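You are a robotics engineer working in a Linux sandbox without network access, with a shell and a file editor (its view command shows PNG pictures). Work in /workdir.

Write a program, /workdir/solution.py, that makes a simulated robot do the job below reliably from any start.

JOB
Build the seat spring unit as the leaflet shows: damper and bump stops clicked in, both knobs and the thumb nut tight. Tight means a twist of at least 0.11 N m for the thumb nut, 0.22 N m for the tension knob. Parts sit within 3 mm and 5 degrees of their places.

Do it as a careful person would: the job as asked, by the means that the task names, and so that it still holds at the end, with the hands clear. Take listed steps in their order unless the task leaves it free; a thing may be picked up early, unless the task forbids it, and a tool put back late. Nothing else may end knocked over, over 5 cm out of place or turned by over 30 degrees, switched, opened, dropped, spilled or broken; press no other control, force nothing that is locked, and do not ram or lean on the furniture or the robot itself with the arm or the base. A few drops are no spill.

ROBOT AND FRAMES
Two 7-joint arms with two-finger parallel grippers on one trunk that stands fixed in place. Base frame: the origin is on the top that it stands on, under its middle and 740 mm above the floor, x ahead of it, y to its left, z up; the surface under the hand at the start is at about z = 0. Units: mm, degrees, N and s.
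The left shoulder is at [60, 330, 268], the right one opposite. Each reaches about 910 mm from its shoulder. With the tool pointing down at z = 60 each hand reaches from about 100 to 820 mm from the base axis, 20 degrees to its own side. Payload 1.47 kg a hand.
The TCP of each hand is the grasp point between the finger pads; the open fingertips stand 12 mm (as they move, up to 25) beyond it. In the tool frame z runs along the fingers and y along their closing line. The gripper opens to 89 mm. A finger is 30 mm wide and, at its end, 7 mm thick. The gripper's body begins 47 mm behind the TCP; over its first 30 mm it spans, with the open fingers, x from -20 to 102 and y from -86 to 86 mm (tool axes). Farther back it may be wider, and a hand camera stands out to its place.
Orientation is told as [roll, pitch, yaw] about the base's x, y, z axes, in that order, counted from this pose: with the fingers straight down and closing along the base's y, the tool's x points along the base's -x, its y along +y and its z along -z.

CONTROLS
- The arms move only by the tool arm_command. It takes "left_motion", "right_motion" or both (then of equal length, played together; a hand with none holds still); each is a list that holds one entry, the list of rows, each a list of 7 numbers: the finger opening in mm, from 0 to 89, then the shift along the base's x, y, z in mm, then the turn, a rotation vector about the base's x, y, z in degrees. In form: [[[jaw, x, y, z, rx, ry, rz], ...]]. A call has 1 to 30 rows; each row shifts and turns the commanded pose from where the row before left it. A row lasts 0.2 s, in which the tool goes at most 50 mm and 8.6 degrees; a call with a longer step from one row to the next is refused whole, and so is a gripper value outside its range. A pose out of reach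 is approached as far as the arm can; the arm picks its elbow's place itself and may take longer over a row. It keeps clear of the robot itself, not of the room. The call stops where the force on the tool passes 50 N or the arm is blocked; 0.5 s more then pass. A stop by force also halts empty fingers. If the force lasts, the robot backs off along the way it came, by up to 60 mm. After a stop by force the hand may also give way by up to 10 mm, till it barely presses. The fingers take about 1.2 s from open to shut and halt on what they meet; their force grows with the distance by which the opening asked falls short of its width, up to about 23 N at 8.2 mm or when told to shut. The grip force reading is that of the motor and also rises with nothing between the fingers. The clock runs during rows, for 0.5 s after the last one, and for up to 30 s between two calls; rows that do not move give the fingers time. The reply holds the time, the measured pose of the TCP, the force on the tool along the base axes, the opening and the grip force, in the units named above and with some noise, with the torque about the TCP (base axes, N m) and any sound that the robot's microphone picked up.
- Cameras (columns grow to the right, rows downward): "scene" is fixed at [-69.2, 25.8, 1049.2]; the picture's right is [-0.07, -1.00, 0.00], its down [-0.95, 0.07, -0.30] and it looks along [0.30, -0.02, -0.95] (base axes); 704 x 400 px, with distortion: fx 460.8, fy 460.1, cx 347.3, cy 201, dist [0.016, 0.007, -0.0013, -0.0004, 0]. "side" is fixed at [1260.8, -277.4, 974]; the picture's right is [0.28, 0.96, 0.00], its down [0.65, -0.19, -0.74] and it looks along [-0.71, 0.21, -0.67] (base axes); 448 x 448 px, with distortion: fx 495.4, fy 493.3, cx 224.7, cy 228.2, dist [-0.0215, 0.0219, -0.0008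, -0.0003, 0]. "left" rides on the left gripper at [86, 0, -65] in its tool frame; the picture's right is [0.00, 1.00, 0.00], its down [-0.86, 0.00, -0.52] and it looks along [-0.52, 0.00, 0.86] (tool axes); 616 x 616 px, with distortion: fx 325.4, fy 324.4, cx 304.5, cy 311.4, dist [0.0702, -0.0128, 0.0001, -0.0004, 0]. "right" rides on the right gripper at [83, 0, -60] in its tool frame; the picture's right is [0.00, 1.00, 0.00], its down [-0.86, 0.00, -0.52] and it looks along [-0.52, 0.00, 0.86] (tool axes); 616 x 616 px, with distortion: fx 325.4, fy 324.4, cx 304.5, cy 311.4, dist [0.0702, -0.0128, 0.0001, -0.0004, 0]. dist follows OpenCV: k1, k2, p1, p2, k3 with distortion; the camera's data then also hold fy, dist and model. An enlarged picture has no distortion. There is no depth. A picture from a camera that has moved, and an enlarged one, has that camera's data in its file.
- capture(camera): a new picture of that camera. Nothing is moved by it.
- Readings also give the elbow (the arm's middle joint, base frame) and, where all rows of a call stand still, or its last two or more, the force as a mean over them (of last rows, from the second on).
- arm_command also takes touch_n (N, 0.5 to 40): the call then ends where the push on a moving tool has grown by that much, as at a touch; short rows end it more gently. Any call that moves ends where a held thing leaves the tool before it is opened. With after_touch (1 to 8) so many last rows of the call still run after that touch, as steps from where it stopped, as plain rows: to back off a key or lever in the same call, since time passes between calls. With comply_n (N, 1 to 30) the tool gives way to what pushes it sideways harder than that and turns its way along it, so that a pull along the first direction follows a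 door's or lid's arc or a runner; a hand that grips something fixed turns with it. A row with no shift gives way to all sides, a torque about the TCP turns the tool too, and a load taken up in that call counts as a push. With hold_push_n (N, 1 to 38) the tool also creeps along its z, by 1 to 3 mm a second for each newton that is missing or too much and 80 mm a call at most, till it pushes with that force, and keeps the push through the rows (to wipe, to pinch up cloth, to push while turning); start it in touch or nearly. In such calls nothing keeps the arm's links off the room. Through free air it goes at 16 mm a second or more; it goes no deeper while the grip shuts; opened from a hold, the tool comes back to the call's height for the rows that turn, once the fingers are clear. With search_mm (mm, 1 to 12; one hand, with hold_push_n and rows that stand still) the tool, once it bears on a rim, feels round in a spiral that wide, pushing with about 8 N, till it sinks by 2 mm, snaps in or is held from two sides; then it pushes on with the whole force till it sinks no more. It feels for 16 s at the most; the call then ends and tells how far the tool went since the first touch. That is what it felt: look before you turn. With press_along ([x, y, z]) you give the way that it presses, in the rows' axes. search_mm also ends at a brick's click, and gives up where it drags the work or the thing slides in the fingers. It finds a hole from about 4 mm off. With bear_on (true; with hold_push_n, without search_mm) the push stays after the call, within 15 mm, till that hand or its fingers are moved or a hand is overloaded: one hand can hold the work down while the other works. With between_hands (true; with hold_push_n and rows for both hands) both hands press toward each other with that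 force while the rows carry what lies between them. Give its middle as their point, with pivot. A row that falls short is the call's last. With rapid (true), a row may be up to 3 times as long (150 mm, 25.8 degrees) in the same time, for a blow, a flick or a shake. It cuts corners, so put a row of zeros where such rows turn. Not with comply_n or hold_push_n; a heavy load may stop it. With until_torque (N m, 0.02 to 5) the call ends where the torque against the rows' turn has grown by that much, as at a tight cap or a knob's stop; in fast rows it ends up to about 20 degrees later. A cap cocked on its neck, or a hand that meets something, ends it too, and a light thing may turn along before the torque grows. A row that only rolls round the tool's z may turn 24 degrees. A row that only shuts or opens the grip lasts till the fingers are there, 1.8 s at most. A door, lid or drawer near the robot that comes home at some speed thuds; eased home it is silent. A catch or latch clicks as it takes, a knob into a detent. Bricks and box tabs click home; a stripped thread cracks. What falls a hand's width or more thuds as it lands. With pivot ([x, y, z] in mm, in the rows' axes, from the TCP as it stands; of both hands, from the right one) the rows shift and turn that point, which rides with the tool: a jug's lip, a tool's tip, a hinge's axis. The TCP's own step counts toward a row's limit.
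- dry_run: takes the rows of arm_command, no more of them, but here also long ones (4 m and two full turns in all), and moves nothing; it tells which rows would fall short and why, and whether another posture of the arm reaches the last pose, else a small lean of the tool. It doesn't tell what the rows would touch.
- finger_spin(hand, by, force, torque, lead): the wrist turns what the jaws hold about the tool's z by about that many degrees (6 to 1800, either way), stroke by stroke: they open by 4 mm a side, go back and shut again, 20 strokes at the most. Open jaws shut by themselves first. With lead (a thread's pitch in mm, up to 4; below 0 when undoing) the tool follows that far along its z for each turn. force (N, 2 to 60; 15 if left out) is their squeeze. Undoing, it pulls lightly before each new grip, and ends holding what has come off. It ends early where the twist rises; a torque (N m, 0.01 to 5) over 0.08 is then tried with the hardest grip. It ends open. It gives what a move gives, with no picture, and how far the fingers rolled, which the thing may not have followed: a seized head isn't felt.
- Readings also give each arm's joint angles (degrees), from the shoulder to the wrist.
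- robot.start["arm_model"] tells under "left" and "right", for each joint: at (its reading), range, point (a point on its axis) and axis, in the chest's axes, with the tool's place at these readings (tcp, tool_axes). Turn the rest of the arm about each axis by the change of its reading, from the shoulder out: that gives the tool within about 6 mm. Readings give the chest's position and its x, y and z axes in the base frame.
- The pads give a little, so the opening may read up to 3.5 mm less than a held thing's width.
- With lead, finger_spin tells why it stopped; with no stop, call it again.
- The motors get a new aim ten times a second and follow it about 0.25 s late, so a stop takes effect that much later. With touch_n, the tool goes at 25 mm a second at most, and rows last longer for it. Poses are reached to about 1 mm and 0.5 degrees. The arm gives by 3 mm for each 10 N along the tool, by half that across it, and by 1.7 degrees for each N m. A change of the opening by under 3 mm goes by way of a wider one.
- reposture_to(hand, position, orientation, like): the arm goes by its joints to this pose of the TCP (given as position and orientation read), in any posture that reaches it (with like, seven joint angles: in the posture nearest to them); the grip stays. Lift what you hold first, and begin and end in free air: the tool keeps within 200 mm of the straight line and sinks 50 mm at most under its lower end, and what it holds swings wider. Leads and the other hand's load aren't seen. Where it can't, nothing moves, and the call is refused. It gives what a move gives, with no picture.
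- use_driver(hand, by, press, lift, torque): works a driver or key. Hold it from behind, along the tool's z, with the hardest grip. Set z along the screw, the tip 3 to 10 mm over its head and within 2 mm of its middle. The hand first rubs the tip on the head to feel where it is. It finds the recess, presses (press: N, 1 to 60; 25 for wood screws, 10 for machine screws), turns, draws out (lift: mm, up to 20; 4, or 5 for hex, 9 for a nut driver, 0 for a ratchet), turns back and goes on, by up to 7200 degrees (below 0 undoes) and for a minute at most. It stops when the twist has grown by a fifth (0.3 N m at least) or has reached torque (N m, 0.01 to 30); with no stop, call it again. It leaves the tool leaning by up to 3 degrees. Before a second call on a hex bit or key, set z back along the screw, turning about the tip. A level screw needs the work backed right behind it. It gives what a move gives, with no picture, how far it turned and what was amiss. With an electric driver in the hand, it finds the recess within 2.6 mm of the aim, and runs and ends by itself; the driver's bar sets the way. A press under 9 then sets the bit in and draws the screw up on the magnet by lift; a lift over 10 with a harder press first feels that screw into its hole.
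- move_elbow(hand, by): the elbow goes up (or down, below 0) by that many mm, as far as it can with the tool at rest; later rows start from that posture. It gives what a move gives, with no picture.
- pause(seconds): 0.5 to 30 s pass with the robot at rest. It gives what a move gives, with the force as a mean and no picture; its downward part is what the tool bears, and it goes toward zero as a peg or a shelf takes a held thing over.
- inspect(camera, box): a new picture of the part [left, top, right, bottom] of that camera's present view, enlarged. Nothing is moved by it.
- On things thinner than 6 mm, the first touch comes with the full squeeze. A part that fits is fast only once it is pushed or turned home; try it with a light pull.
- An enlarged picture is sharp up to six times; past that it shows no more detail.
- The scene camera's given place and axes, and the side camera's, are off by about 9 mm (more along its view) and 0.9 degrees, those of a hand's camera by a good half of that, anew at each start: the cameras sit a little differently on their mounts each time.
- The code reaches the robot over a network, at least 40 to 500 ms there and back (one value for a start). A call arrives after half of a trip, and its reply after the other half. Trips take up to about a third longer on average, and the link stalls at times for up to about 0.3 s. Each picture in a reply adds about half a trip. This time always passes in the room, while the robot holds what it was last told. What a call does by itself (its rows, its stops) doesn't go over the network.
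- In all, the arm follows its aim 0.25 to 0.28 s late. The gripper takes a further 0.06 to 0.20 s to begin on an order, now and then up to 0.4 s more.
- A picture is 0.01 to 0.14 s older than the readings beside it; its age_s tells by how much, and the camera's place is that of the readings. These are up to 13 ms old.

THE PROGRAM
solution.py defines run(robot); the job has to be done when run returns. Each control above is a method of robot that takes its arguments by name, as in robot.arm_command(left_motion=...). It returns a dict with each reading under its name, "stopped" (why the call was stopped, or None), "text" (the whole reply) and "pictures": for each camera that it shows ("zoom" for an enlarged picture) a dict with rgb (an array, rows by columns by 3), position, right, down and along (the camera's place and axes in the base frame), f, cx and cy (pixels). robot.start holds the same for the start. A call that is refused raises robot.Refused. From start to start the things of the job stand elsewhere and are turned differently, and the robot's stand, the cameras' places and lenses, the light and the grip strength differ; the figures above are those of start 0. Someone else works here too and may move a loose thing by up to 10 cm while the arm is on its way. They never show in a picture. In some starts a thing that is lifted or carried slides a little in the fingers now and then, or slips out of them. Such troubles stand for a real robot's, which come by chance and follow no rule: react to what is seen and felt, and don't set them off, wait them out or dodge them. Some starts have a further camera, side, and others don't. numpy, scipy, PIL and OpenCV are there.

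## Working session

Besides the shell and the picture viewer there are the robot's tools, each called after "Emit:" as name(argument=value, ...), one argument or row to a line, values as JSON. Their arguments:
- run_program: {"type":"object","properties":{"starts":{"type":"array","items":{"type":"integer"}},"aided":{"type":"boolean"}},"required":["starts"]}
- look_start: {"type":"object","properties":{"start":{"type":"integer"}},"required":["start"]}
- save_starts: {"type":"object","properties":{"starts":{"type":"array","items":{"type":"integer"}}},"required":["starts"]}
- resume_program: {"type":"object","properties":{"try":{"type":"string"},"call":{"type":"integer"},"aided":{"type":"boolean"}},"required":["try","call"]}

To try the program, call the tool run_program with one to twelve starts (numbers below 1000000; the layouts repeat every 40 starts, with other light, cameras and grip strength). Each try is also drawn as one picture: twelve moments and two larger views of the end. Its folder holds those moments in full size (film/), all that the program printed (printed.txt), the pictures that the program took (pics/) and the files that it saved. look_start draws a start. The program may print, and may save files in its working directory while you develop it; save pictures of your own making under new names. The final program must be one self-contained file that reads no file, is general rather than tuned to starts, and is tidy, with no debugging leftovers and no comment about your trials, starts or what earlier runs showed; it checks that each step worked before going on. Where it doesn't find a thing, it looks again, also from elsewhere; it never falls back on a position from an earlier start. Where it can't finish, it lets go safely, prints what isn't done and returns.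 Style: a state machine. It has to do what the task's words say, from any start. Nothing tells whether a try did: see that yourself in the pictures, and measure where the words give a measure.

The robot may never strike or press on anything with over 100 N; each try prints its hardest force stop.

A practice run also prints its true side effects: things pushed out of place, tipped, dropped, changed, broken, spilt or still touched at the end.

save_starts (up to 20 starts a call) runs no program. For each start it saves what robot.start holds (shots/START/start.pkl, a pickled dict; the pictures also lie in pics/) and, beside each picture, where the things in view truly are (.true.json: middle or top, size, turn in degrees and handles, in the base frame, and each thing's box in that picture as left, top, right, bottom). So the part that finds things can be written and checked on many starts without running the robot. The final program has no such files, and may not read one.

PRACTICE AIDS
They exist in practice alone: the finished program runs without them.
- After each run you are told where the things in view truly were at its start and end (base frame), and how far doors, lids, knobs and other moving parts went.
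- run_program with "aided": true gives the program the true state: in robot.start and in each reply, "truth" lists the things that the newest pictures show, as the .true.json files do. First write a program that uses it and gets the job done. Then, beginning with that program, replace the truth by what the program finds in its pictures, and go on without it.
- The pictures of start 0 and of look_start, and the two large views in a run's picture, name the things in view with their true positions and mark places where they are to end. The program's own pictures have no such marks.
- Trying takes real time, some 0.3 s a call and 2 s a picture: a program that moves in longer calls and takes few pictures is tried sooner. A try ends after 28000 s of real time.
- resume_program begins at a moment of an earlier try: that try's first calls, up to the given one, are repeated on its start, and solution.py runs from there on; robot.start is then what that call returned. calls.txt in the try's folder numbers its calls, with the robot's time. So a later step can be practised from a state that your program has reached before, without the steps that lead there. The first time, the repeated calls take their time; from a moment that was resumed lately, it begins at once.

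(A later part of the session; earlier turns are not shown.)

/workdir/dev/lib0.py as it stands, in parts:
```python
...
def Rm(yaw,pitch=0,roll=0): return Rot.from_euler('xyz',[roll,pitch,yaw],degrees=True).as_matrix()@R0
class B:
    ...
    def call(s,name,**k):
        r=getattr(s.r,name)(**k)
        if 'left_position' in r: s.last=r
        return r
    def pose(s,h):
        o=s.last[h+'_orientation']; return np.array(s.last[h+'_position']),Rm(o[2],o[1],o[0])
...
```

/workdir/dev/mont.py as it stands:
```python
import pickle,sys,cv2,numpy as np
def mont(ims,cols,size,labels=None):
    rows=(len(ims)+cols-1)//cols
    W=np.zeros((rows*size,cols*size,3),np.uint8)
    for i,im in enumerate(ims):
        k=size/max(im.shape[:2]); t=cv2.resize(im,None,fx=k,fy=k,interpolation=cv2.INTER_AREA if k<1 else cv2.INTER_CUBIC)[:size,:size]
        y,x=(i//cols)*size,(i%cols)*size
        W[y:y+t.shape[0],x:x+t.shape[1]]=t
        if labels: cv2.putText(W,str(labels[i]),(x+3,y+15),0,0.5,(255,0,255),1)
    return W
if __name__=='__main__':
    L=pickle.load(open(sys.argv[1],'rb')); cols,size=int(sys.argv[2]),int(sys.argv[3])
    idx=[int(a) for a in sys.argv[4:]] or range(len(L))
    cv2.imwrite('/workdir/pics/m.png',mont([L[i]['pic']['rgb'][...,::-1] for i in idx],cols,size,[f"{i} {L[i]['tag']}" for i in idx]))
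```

View /workdir/pics/m.png

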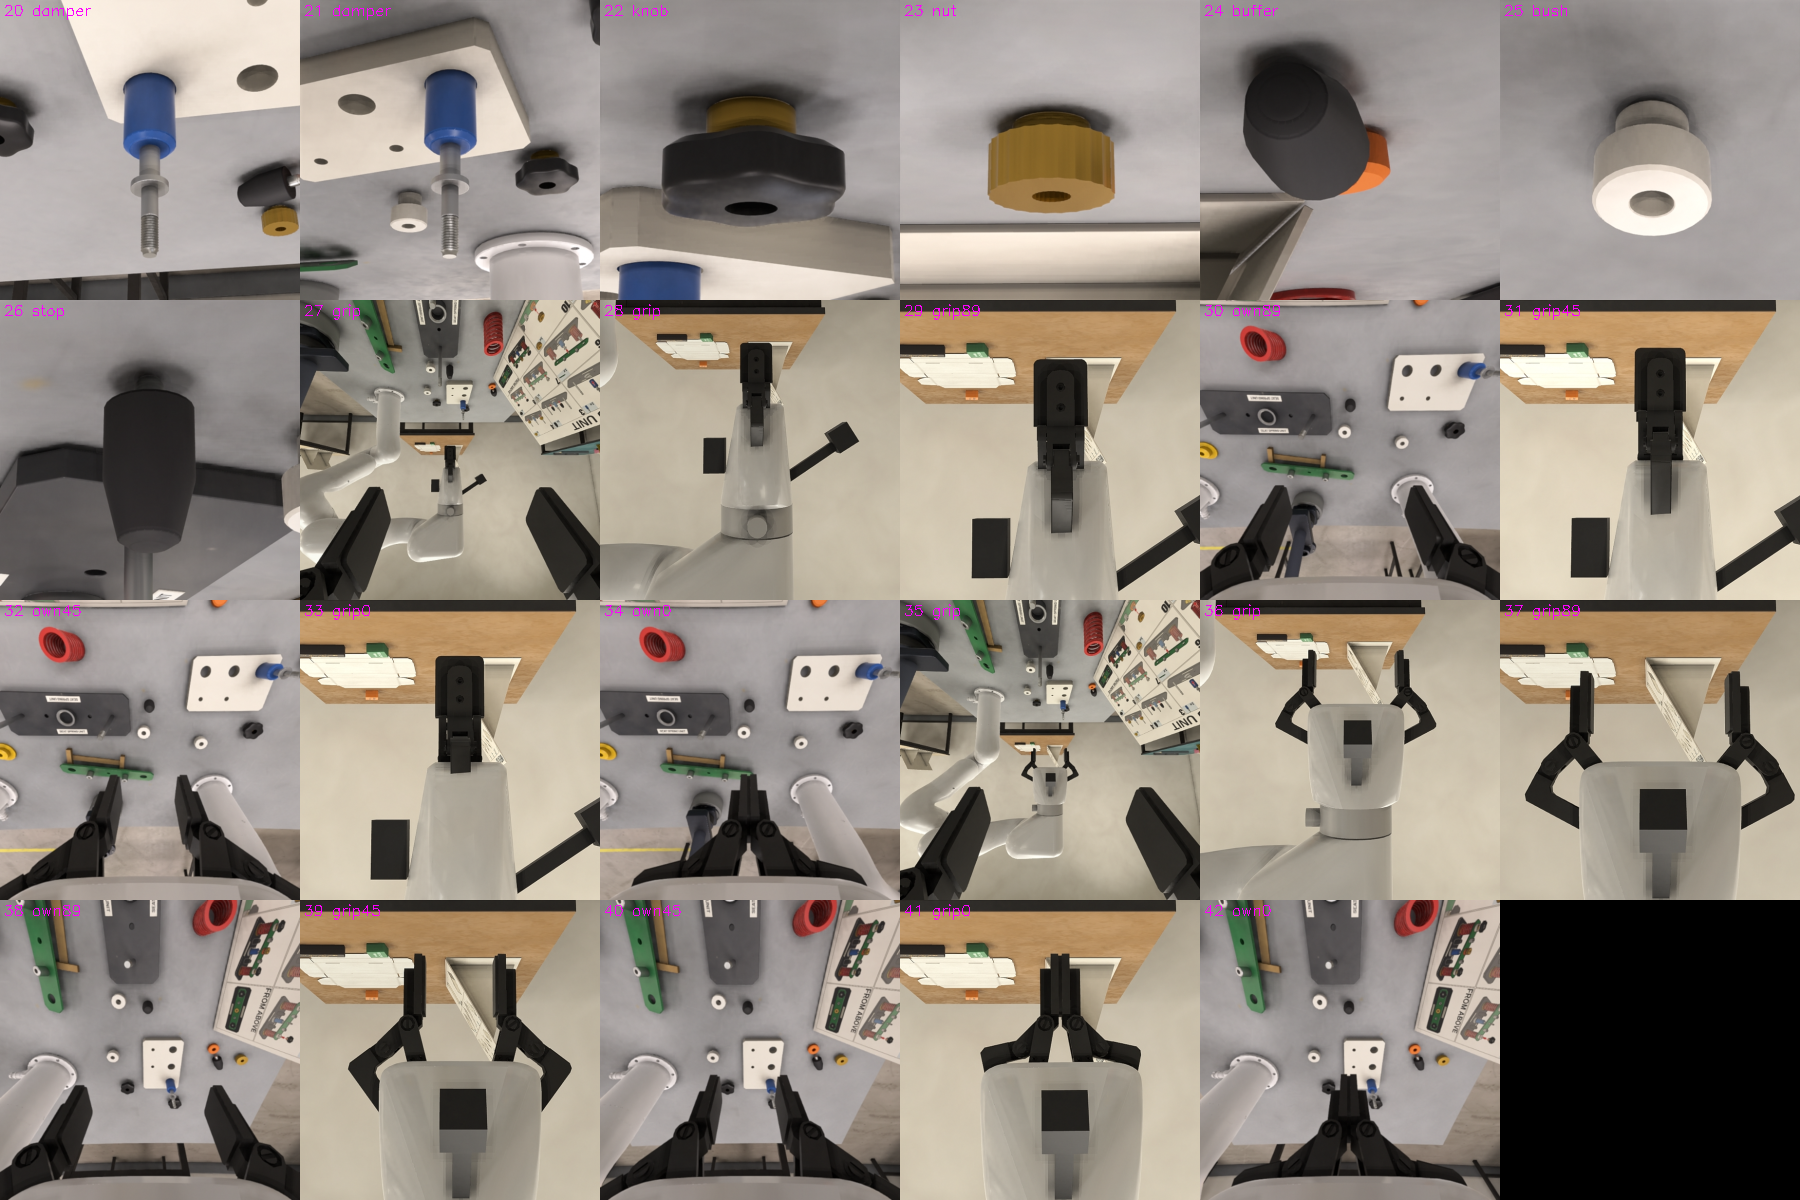

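```bash
cd /workdir; cat > dev/rect.py <<'E'
import numpy as np,cv2,pickle,sys
sys.path.insert(0,'/workdir/dev')
from lib0 import Rm
def proj(p,X):
    A=np.array([p['right'],p['down'],p['along']]); q=(np.asarray(X)-p['position'])@A.T
    x=q[...,0]/q[...,2]; y=q[...,1]/q[...,2]
    if 'dist' in p:
        k1,k2,p1,p2,k3=p['dist']; r=x*x+y*y; g=1+k1*r+k2*r*r
        x,y=x*g+2*p1*x*y+p2*(r+2*x*x),y*g+p1*(r+2*y*y)+2*p2*x*y
    return np.stack([p['cx']+p['f']*x,p['cy']+p.get('fy',p['f'])*y],-1)
def rect(p,o,u,v,ur,vr,k,grid=10):
    U,V=np.meshgrid(np.arange(ur[0],ur[1],1/k),np.arange(vr[1],vr[0],-1/k))
    m=proj(p,np.array(o)+U[...,None]*u+V[...,None]*v).astype(np.float32)
    im=cv2.remap(np.ascontiguousarray(p['rgb'][...,::-1]),m[...,0],m[...,1],cv2.INTER_LINEAR)
    im=(255*(im/255.)**0.7).astype(np.uint8)
    if grid:
        ov=im.copy()
        for a in range(int(np.ceil(ur[0]/grid))*grid,int(ur[1]),grid):
            x=int((a-ur[0])*k); cv2.line(ov,(x,0),(x,9999),(0,0,255) if a==0 else (255,200,0),1); cv2.putText(im,str(a),(x-8,10),0,0.35,(255,0,255)); cv2.putText(ov,str(a),(x-8,10),0,0.35,(255,0,255))
        for a in range(int(np.ceil(vr[0]/grid))*grid,int(vr[1]),grid):
            y=int((vr[1]-a)*k); cv2.line(ov,(0,y),(9999,y),(0,0,255) if a==0 else (255,200,0),1); cv2.putText(im,str(a),(0,y+3),0,0.35,(255,0,255)); cv2.putText(ov,str(a),(0,y+3),0,0.35,(255,0,255))
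        im=cv2.addWeighted(im,.6,ov,.4,0)
    return im
def hcat(l):
    H=max(i.shape[0] for i in l); return np.hstack([np.pad(i,((0,H-i.shape[0]),(0,4),(0,0))) for i in l])
def vcat(l):
    H=max(i.shape[1] for i in l); return np.vstack([np.pad(i,((0,4),(0,H-i.shape[1]),(0,0))) for i in l])
E
python3 - <<'E'
import sys; sys.path.insert(0,'dev')
from rect import *
L=pickle.load(open('runs/005_start0/log.pkl','rb'))
def g(i,ax,ur,vr,k,grid):
    l=L[i]; r=l['last']; o=r['right_orientation']; R=Rm(o[2],o[1],o[0])
    return rect(l['pic'],r['right_position'],R[:,ax],R[:,2],ur,vr,k,grid)
cv2.imwrite('pics/m.png',vcat([hcat([g(28,0,(-130,130),(-260,40),2,20),g(36,1,(-110,110),(-260,40),2,20),g(29,0,(-70,110),(-110,40),4,10)]),hcat([g(37,1,(-20,100),(-100,35),4,10),g(39,1,(-20,100),(-100,35),4,10),g(41,1,(-20,100),(-100,35),4,10)])]))
E
```

```text
(no output)
```

View /workdir/pics/m.png

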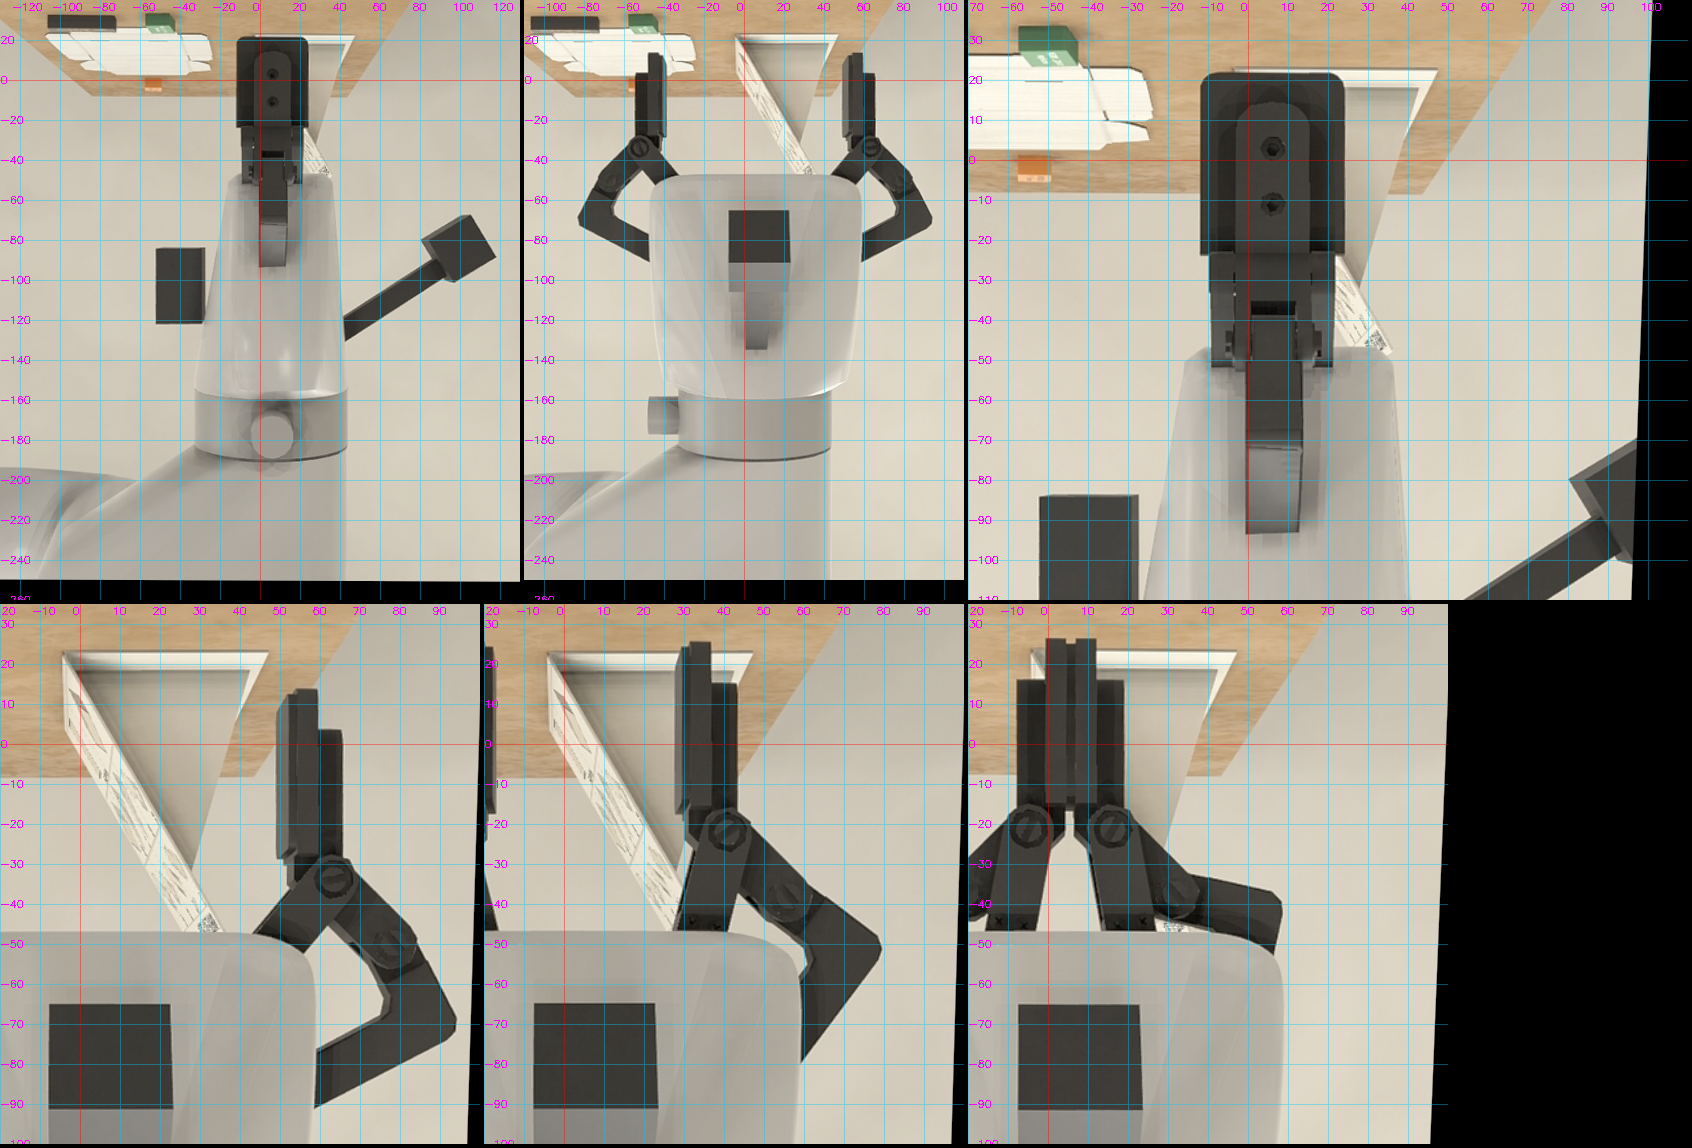

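```bash
cd /workdir
python3 - <<'E'
import sys; sys.path.insert(0,'dev')
from rect import *
L=pickle.load(open('runs/005_start0/log.pkl','rb')); M=pickle.load(open('runs/004_start0/log.pkl','rb'))
X,Y,Z=np.eye(3)
def side(l,c,ur,vr,k,g):
    p=l['pic']; d=np.array(c)-p['position']; d[2]=0; d/=np.linalg.norm(d)
    return rect(p,[c[0],c[1],0],np.cross(d,Z),Z,ur,vr,k,g)
cv2.imwrite('pics/m.png',vcat([rect(M[20]['pic'],[302,52,10],Y,X,(-150,150),(-60,60),5,10),
hcat([side(L[20],[396,-355,0],(-25,25),(0,120),5,10),side(L[22],[418,-449,0],(-30,30),(-10,35),8,5),side(L[23],[584,-281,0],(-22,22),(-10,30),8,5),side(L[26],[330,-134,0],(-20,20),(-5,55),8,5),side(M[14],[268,-121,0],(-20,20),(-10,40),8,5)])]))
E
```

```text
(no output)
```

View /workdir/pics/m.png

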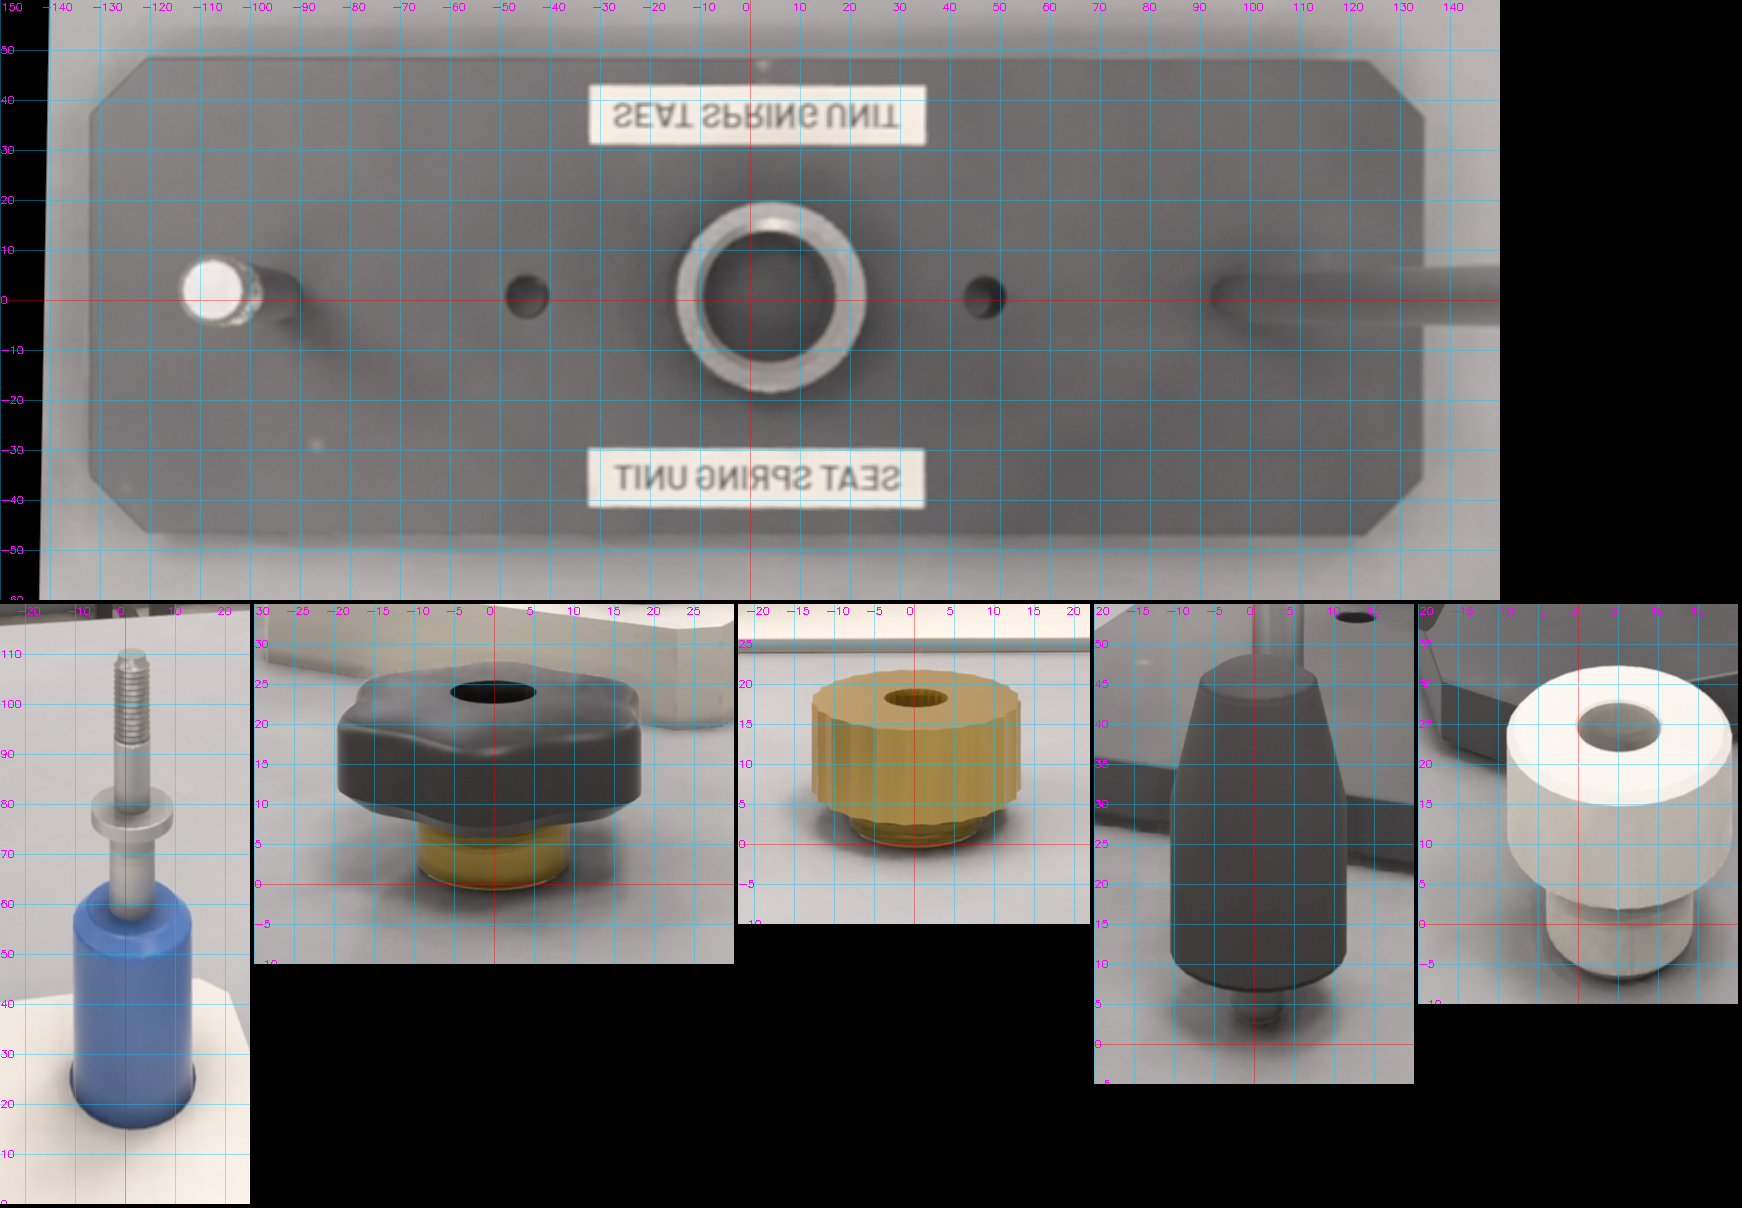

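```bash
cd /workdir; cat > dev/ba.py <<'E'
import sys; sys.path.insert(0,'/workdir/dev')
from rect import *
from scipy.optimize import least_squares
from scipy.spatial.transform import Rotation as Rot
np.set_printoptions(precision=2,suppress=True,linewidth=200)
L=pickle.load(open('runs/005_start0/log.pkl','rb'))[:27]+pickle.load(open('runs/004_start0/log.pkl','rb'))
sift=cv2.SIFT_create(3000,contrastThreshold=0.015)
V=[]
for l in L:
    p=l['pic']; g=cv2.cvtColor(p['rgb'],cv2.COLOR_RGB2GRAY)
    if 'dist' not in p and l['tag'] not in('base','socket','post','spring','bracket'): continue
    m=np.full(g.shape,255,np.uint8)
    if 'dist' in p: m[370:,:215]=0; m[370:,400:]=0; m[550:]=0
    k,d=sift.detectAndCompute(g,m)
    if len(k)<10: continue
    uv=np.array([a.pt for a in k])-0.25
    K=np.array([[p['f'],0,p['cx']],[0,p.get('fy',p['f']),p['cy']],[0,0,1]])
    n=cv2.undistortPoints(uv[:,None],K,p.get('dist'))[:,0]
    h=l['hand']; r=l['last']; o=r[h+'_orientation']
    V.append(dict(n=n,d=d,h=int(h=='right'),A=np.array([p['right'],p['down'],p['along']]).T,c=p['position'],f=p['f'],tp=np.array(r[h+'_position']),tR=Rm(o[2],o[1],o[0])))
bf=cv2.BFMatcher(); I=[];J=[];NA=[];NB=[]
for i in range(len(V)):
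    for j in range(i):
        if np.linalg.norm(V[i]['c']-V[j]['c'])<40: continue
        for a,b in bf.knnMatch(V[i]['d'],V[j]['d'],2):
            if a.distance<0.65*b.distance: I.append(i);J.append(j);NA.append(V[i]['n'][a.queryIdx]);NB.append(V[j]['n'][a.trainIdx])
I,J,NA,NB=map(np.array,(I,J,NA,NB)); H=np.array([v['h'] for v in V])
def run(mode,free):
    A=np.array([v['A'] for v in V]); C=np.array([v['c'] for v in V])
    if mode=='tcp':
        for h in(0,1):
            off=np.mean([v['tR'].T@(v['c']-v['tp']) for v in V if v['h']==h],0)
            for i,v in enumerate(V):
                if v['h']==h: C[i]=v['tp']+v['tR']@off
    def res(x,sel,full=False):
        X=np.zeros((2,10)); X[:,free]=x.reshape(2,-1)
        Ra=A@Rot.from_rotvec(X[H,:3],degrees=True).as_matrix(); c=C+np.einsum('nij,nj->ni',A,X[H,3:6])
        def ray(i,n):
            Y=X[H[i]]; n=n*(1+Y[:,9:10]/100*(n**2).sum(1,keepdims=True))
            d=np.einsum('nij,nj->ni',Ra[i],np.c_[n/(1+Y[:,6:7]/100)+Y[:,7:9]/325,np.ones(len(n))]); return d/np.linalg.norm(d,axis=1)[:,None]
        a,b=ray(I[sel],NA[sel]),ray(J[sel],NB[sel]); t=c[J[sel]]-c[I[sel]]; n=np.cross(a,b); nn=np.linalg.norm(n,axis=1)
        da=np.einsum('ni,ni->n',np.cross(t,b),n)/nn**2; db=np.einsum('ni,ni->n',np.cross(t,a),n)/nn**2
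        e=np.einsum('ni,ni->n',t,n)/nn/np.hypot(da,db)*325
        return (e,da,db,c[I[sel]]+a*da[:,None]) if full else e
    x=np.zeros(2*len(free)); al=np.ones(len(I),bool)
    for th,fs in((15,3),(4,1),(1.5,.3),(1,.2)):
        e,da,db,P=res(x,al,True); sel=(abs(e)<th)&(da>120)&(db>120)&(da<800)&(db<800)
        r=least_squares(res,x,args=(sel,),loss='cauchy',f_scale=fs,diff_step=None,x_scale=1); x=r.x
    print(mode,sel.sum(),'med',np.median(abs(r.fun)).round(3)); print(x.reshape(2,-1))
    return res(x,sel,True)[3]
for mode in('cam','tcp'):
    for free in(list(range(6)),list(range(7)),list(range(10))): P=run(mode,free)
    s=(abs(P[:,0]-302)<45)&(abs(P[:,1]-52)<40); print('label z',np.percentile(P[s,2],[25,50,75]))
E
python3 dev/ba.py
```

```text
cam 7647 med 0.137
[[  0.19   0.27  -0.09  -7.24   2.02   8.92]
 [  0.16   0.41  -0.11  -1.54  -1.23 -18.86]]
cam 7649 med 0.137
[[  0.19   0.27  -0.1   -7.24   1.99   8.83   0.04]
 [  0.15   0.41  -0.11  -1.55  -1.3  -19.06   0.08]]
cam 7646 med 0.134
[[  0.11   0.3   -0.12  -7.2    2.08   8.71   0.09  -0.24  -0.6    0.05]
 [  0.1    0.43  -0.14  -1.32  -1.08 -19.33   0.12  -0.34  -0.49  -0.09]]
label z [12.51 12.91 13.25]
tcp 7642 med 0.178
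[[  0.22   0.23  -0.14  -6.67   2.09   9.22]
 [  0.17   0.38  -0.12  -1.25  -1.12 -18.31]]
tcp 7639 med 0.177
[[  0.14   0.24  -0.13  -6.71   1.64   7.78   0.56]
 [  0.19   0.38  -0.12  -1.22  -1.03 -18.03  -0.06]]
tcp 7644 med 0.172
[[  0.06   0.29  -0.18  -6.45   1.89   6.91   0.68  -0.59  -0.68  -0.36]
 [  0.05   0.4   -0.15  -0.95  -0.44 -18.61   0.09  -0.42  -1.42  -0.07]]
label z [12.28 12.61 13.01]
```

```bash
cd /workdir
cat > dev/data0.py <<'E'
import sys; sys.path.insert(0,'/workdir/dev')
from rect import *
from scipy.spatial.transform import Rotation as Rot
FIX={'left':np.array([.19,.27,-.09,-7.24,2.02,8.92]),'right':np.array([.16,.41,-.11,-1.54,-1.23,-18.86])}
def load(f):
    L=pickle.load(open(f,'rb'))
    for l in L:
        p=dict(l['pic']); l['raw']=l['pic']; x=FIX[l['hand']]; A=np.array([p['right'],p['down'],p['along']]).T
        p['position']=p['position']+A@x[3:]; p['right'],p['down'],p['along']=(A@Rot.from_rotvec(x[:3],degrees=True).as_matrix()).T; l['pic']=p
    return L
L=load('/workdir/runs/005_start0/log.pkl'); M=load('/workdir/runs/004_start0/log.pkl')
X,Y,Z=np.eye(3)
def side(l,c,ur,vr,k,g):
    p=l['pic']; d=np.array(c)-p['position']; d[2]=0; d/=np.linalg.norm(d)
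    return rect(p,[c[0],c[1],0],np.cross(d,Z),Z,ur,vr,k,g)
E
python3 - <<'E'
import sys; sys.path.insert(0,'dev')
from data0 import *
a=np.radians(25); u=np.array([np.cos(a),np.sin(a),0])
R=Rot.from_euler('xz',[24,83],degrees=True).as_matrix()
cv2.imwrite('pics/m.png',vcat([hcat([rect(M[18]['pic'],[134,-19,18],R[:,0],R[:,1],(-140,140),(-35,35),4,10),rect(M[10]['pic'],[524,-290,12],np.cross(Z,u),u,(-20,20),(-30,30),6,5),rect(M[4]['pic'],[418,-449,23],X,Y,(-28,28),(-28,28),6,5)]),
hcat([side(L[21],[396,-355,0],(-20,20),(10,115),6,5),side(M[25],[489,364,0],(-30,30),(-15,35),8,5),side(M[27],[428,201,0],(-25,25),(-15,90),6,5),side(L[25],[239,-263,0],(-20,20),(-10,45),8,5),side(M[32],[302,152,0],(-12,12),(85,135),10,5)])]))
E
```

```text
(no output)
```

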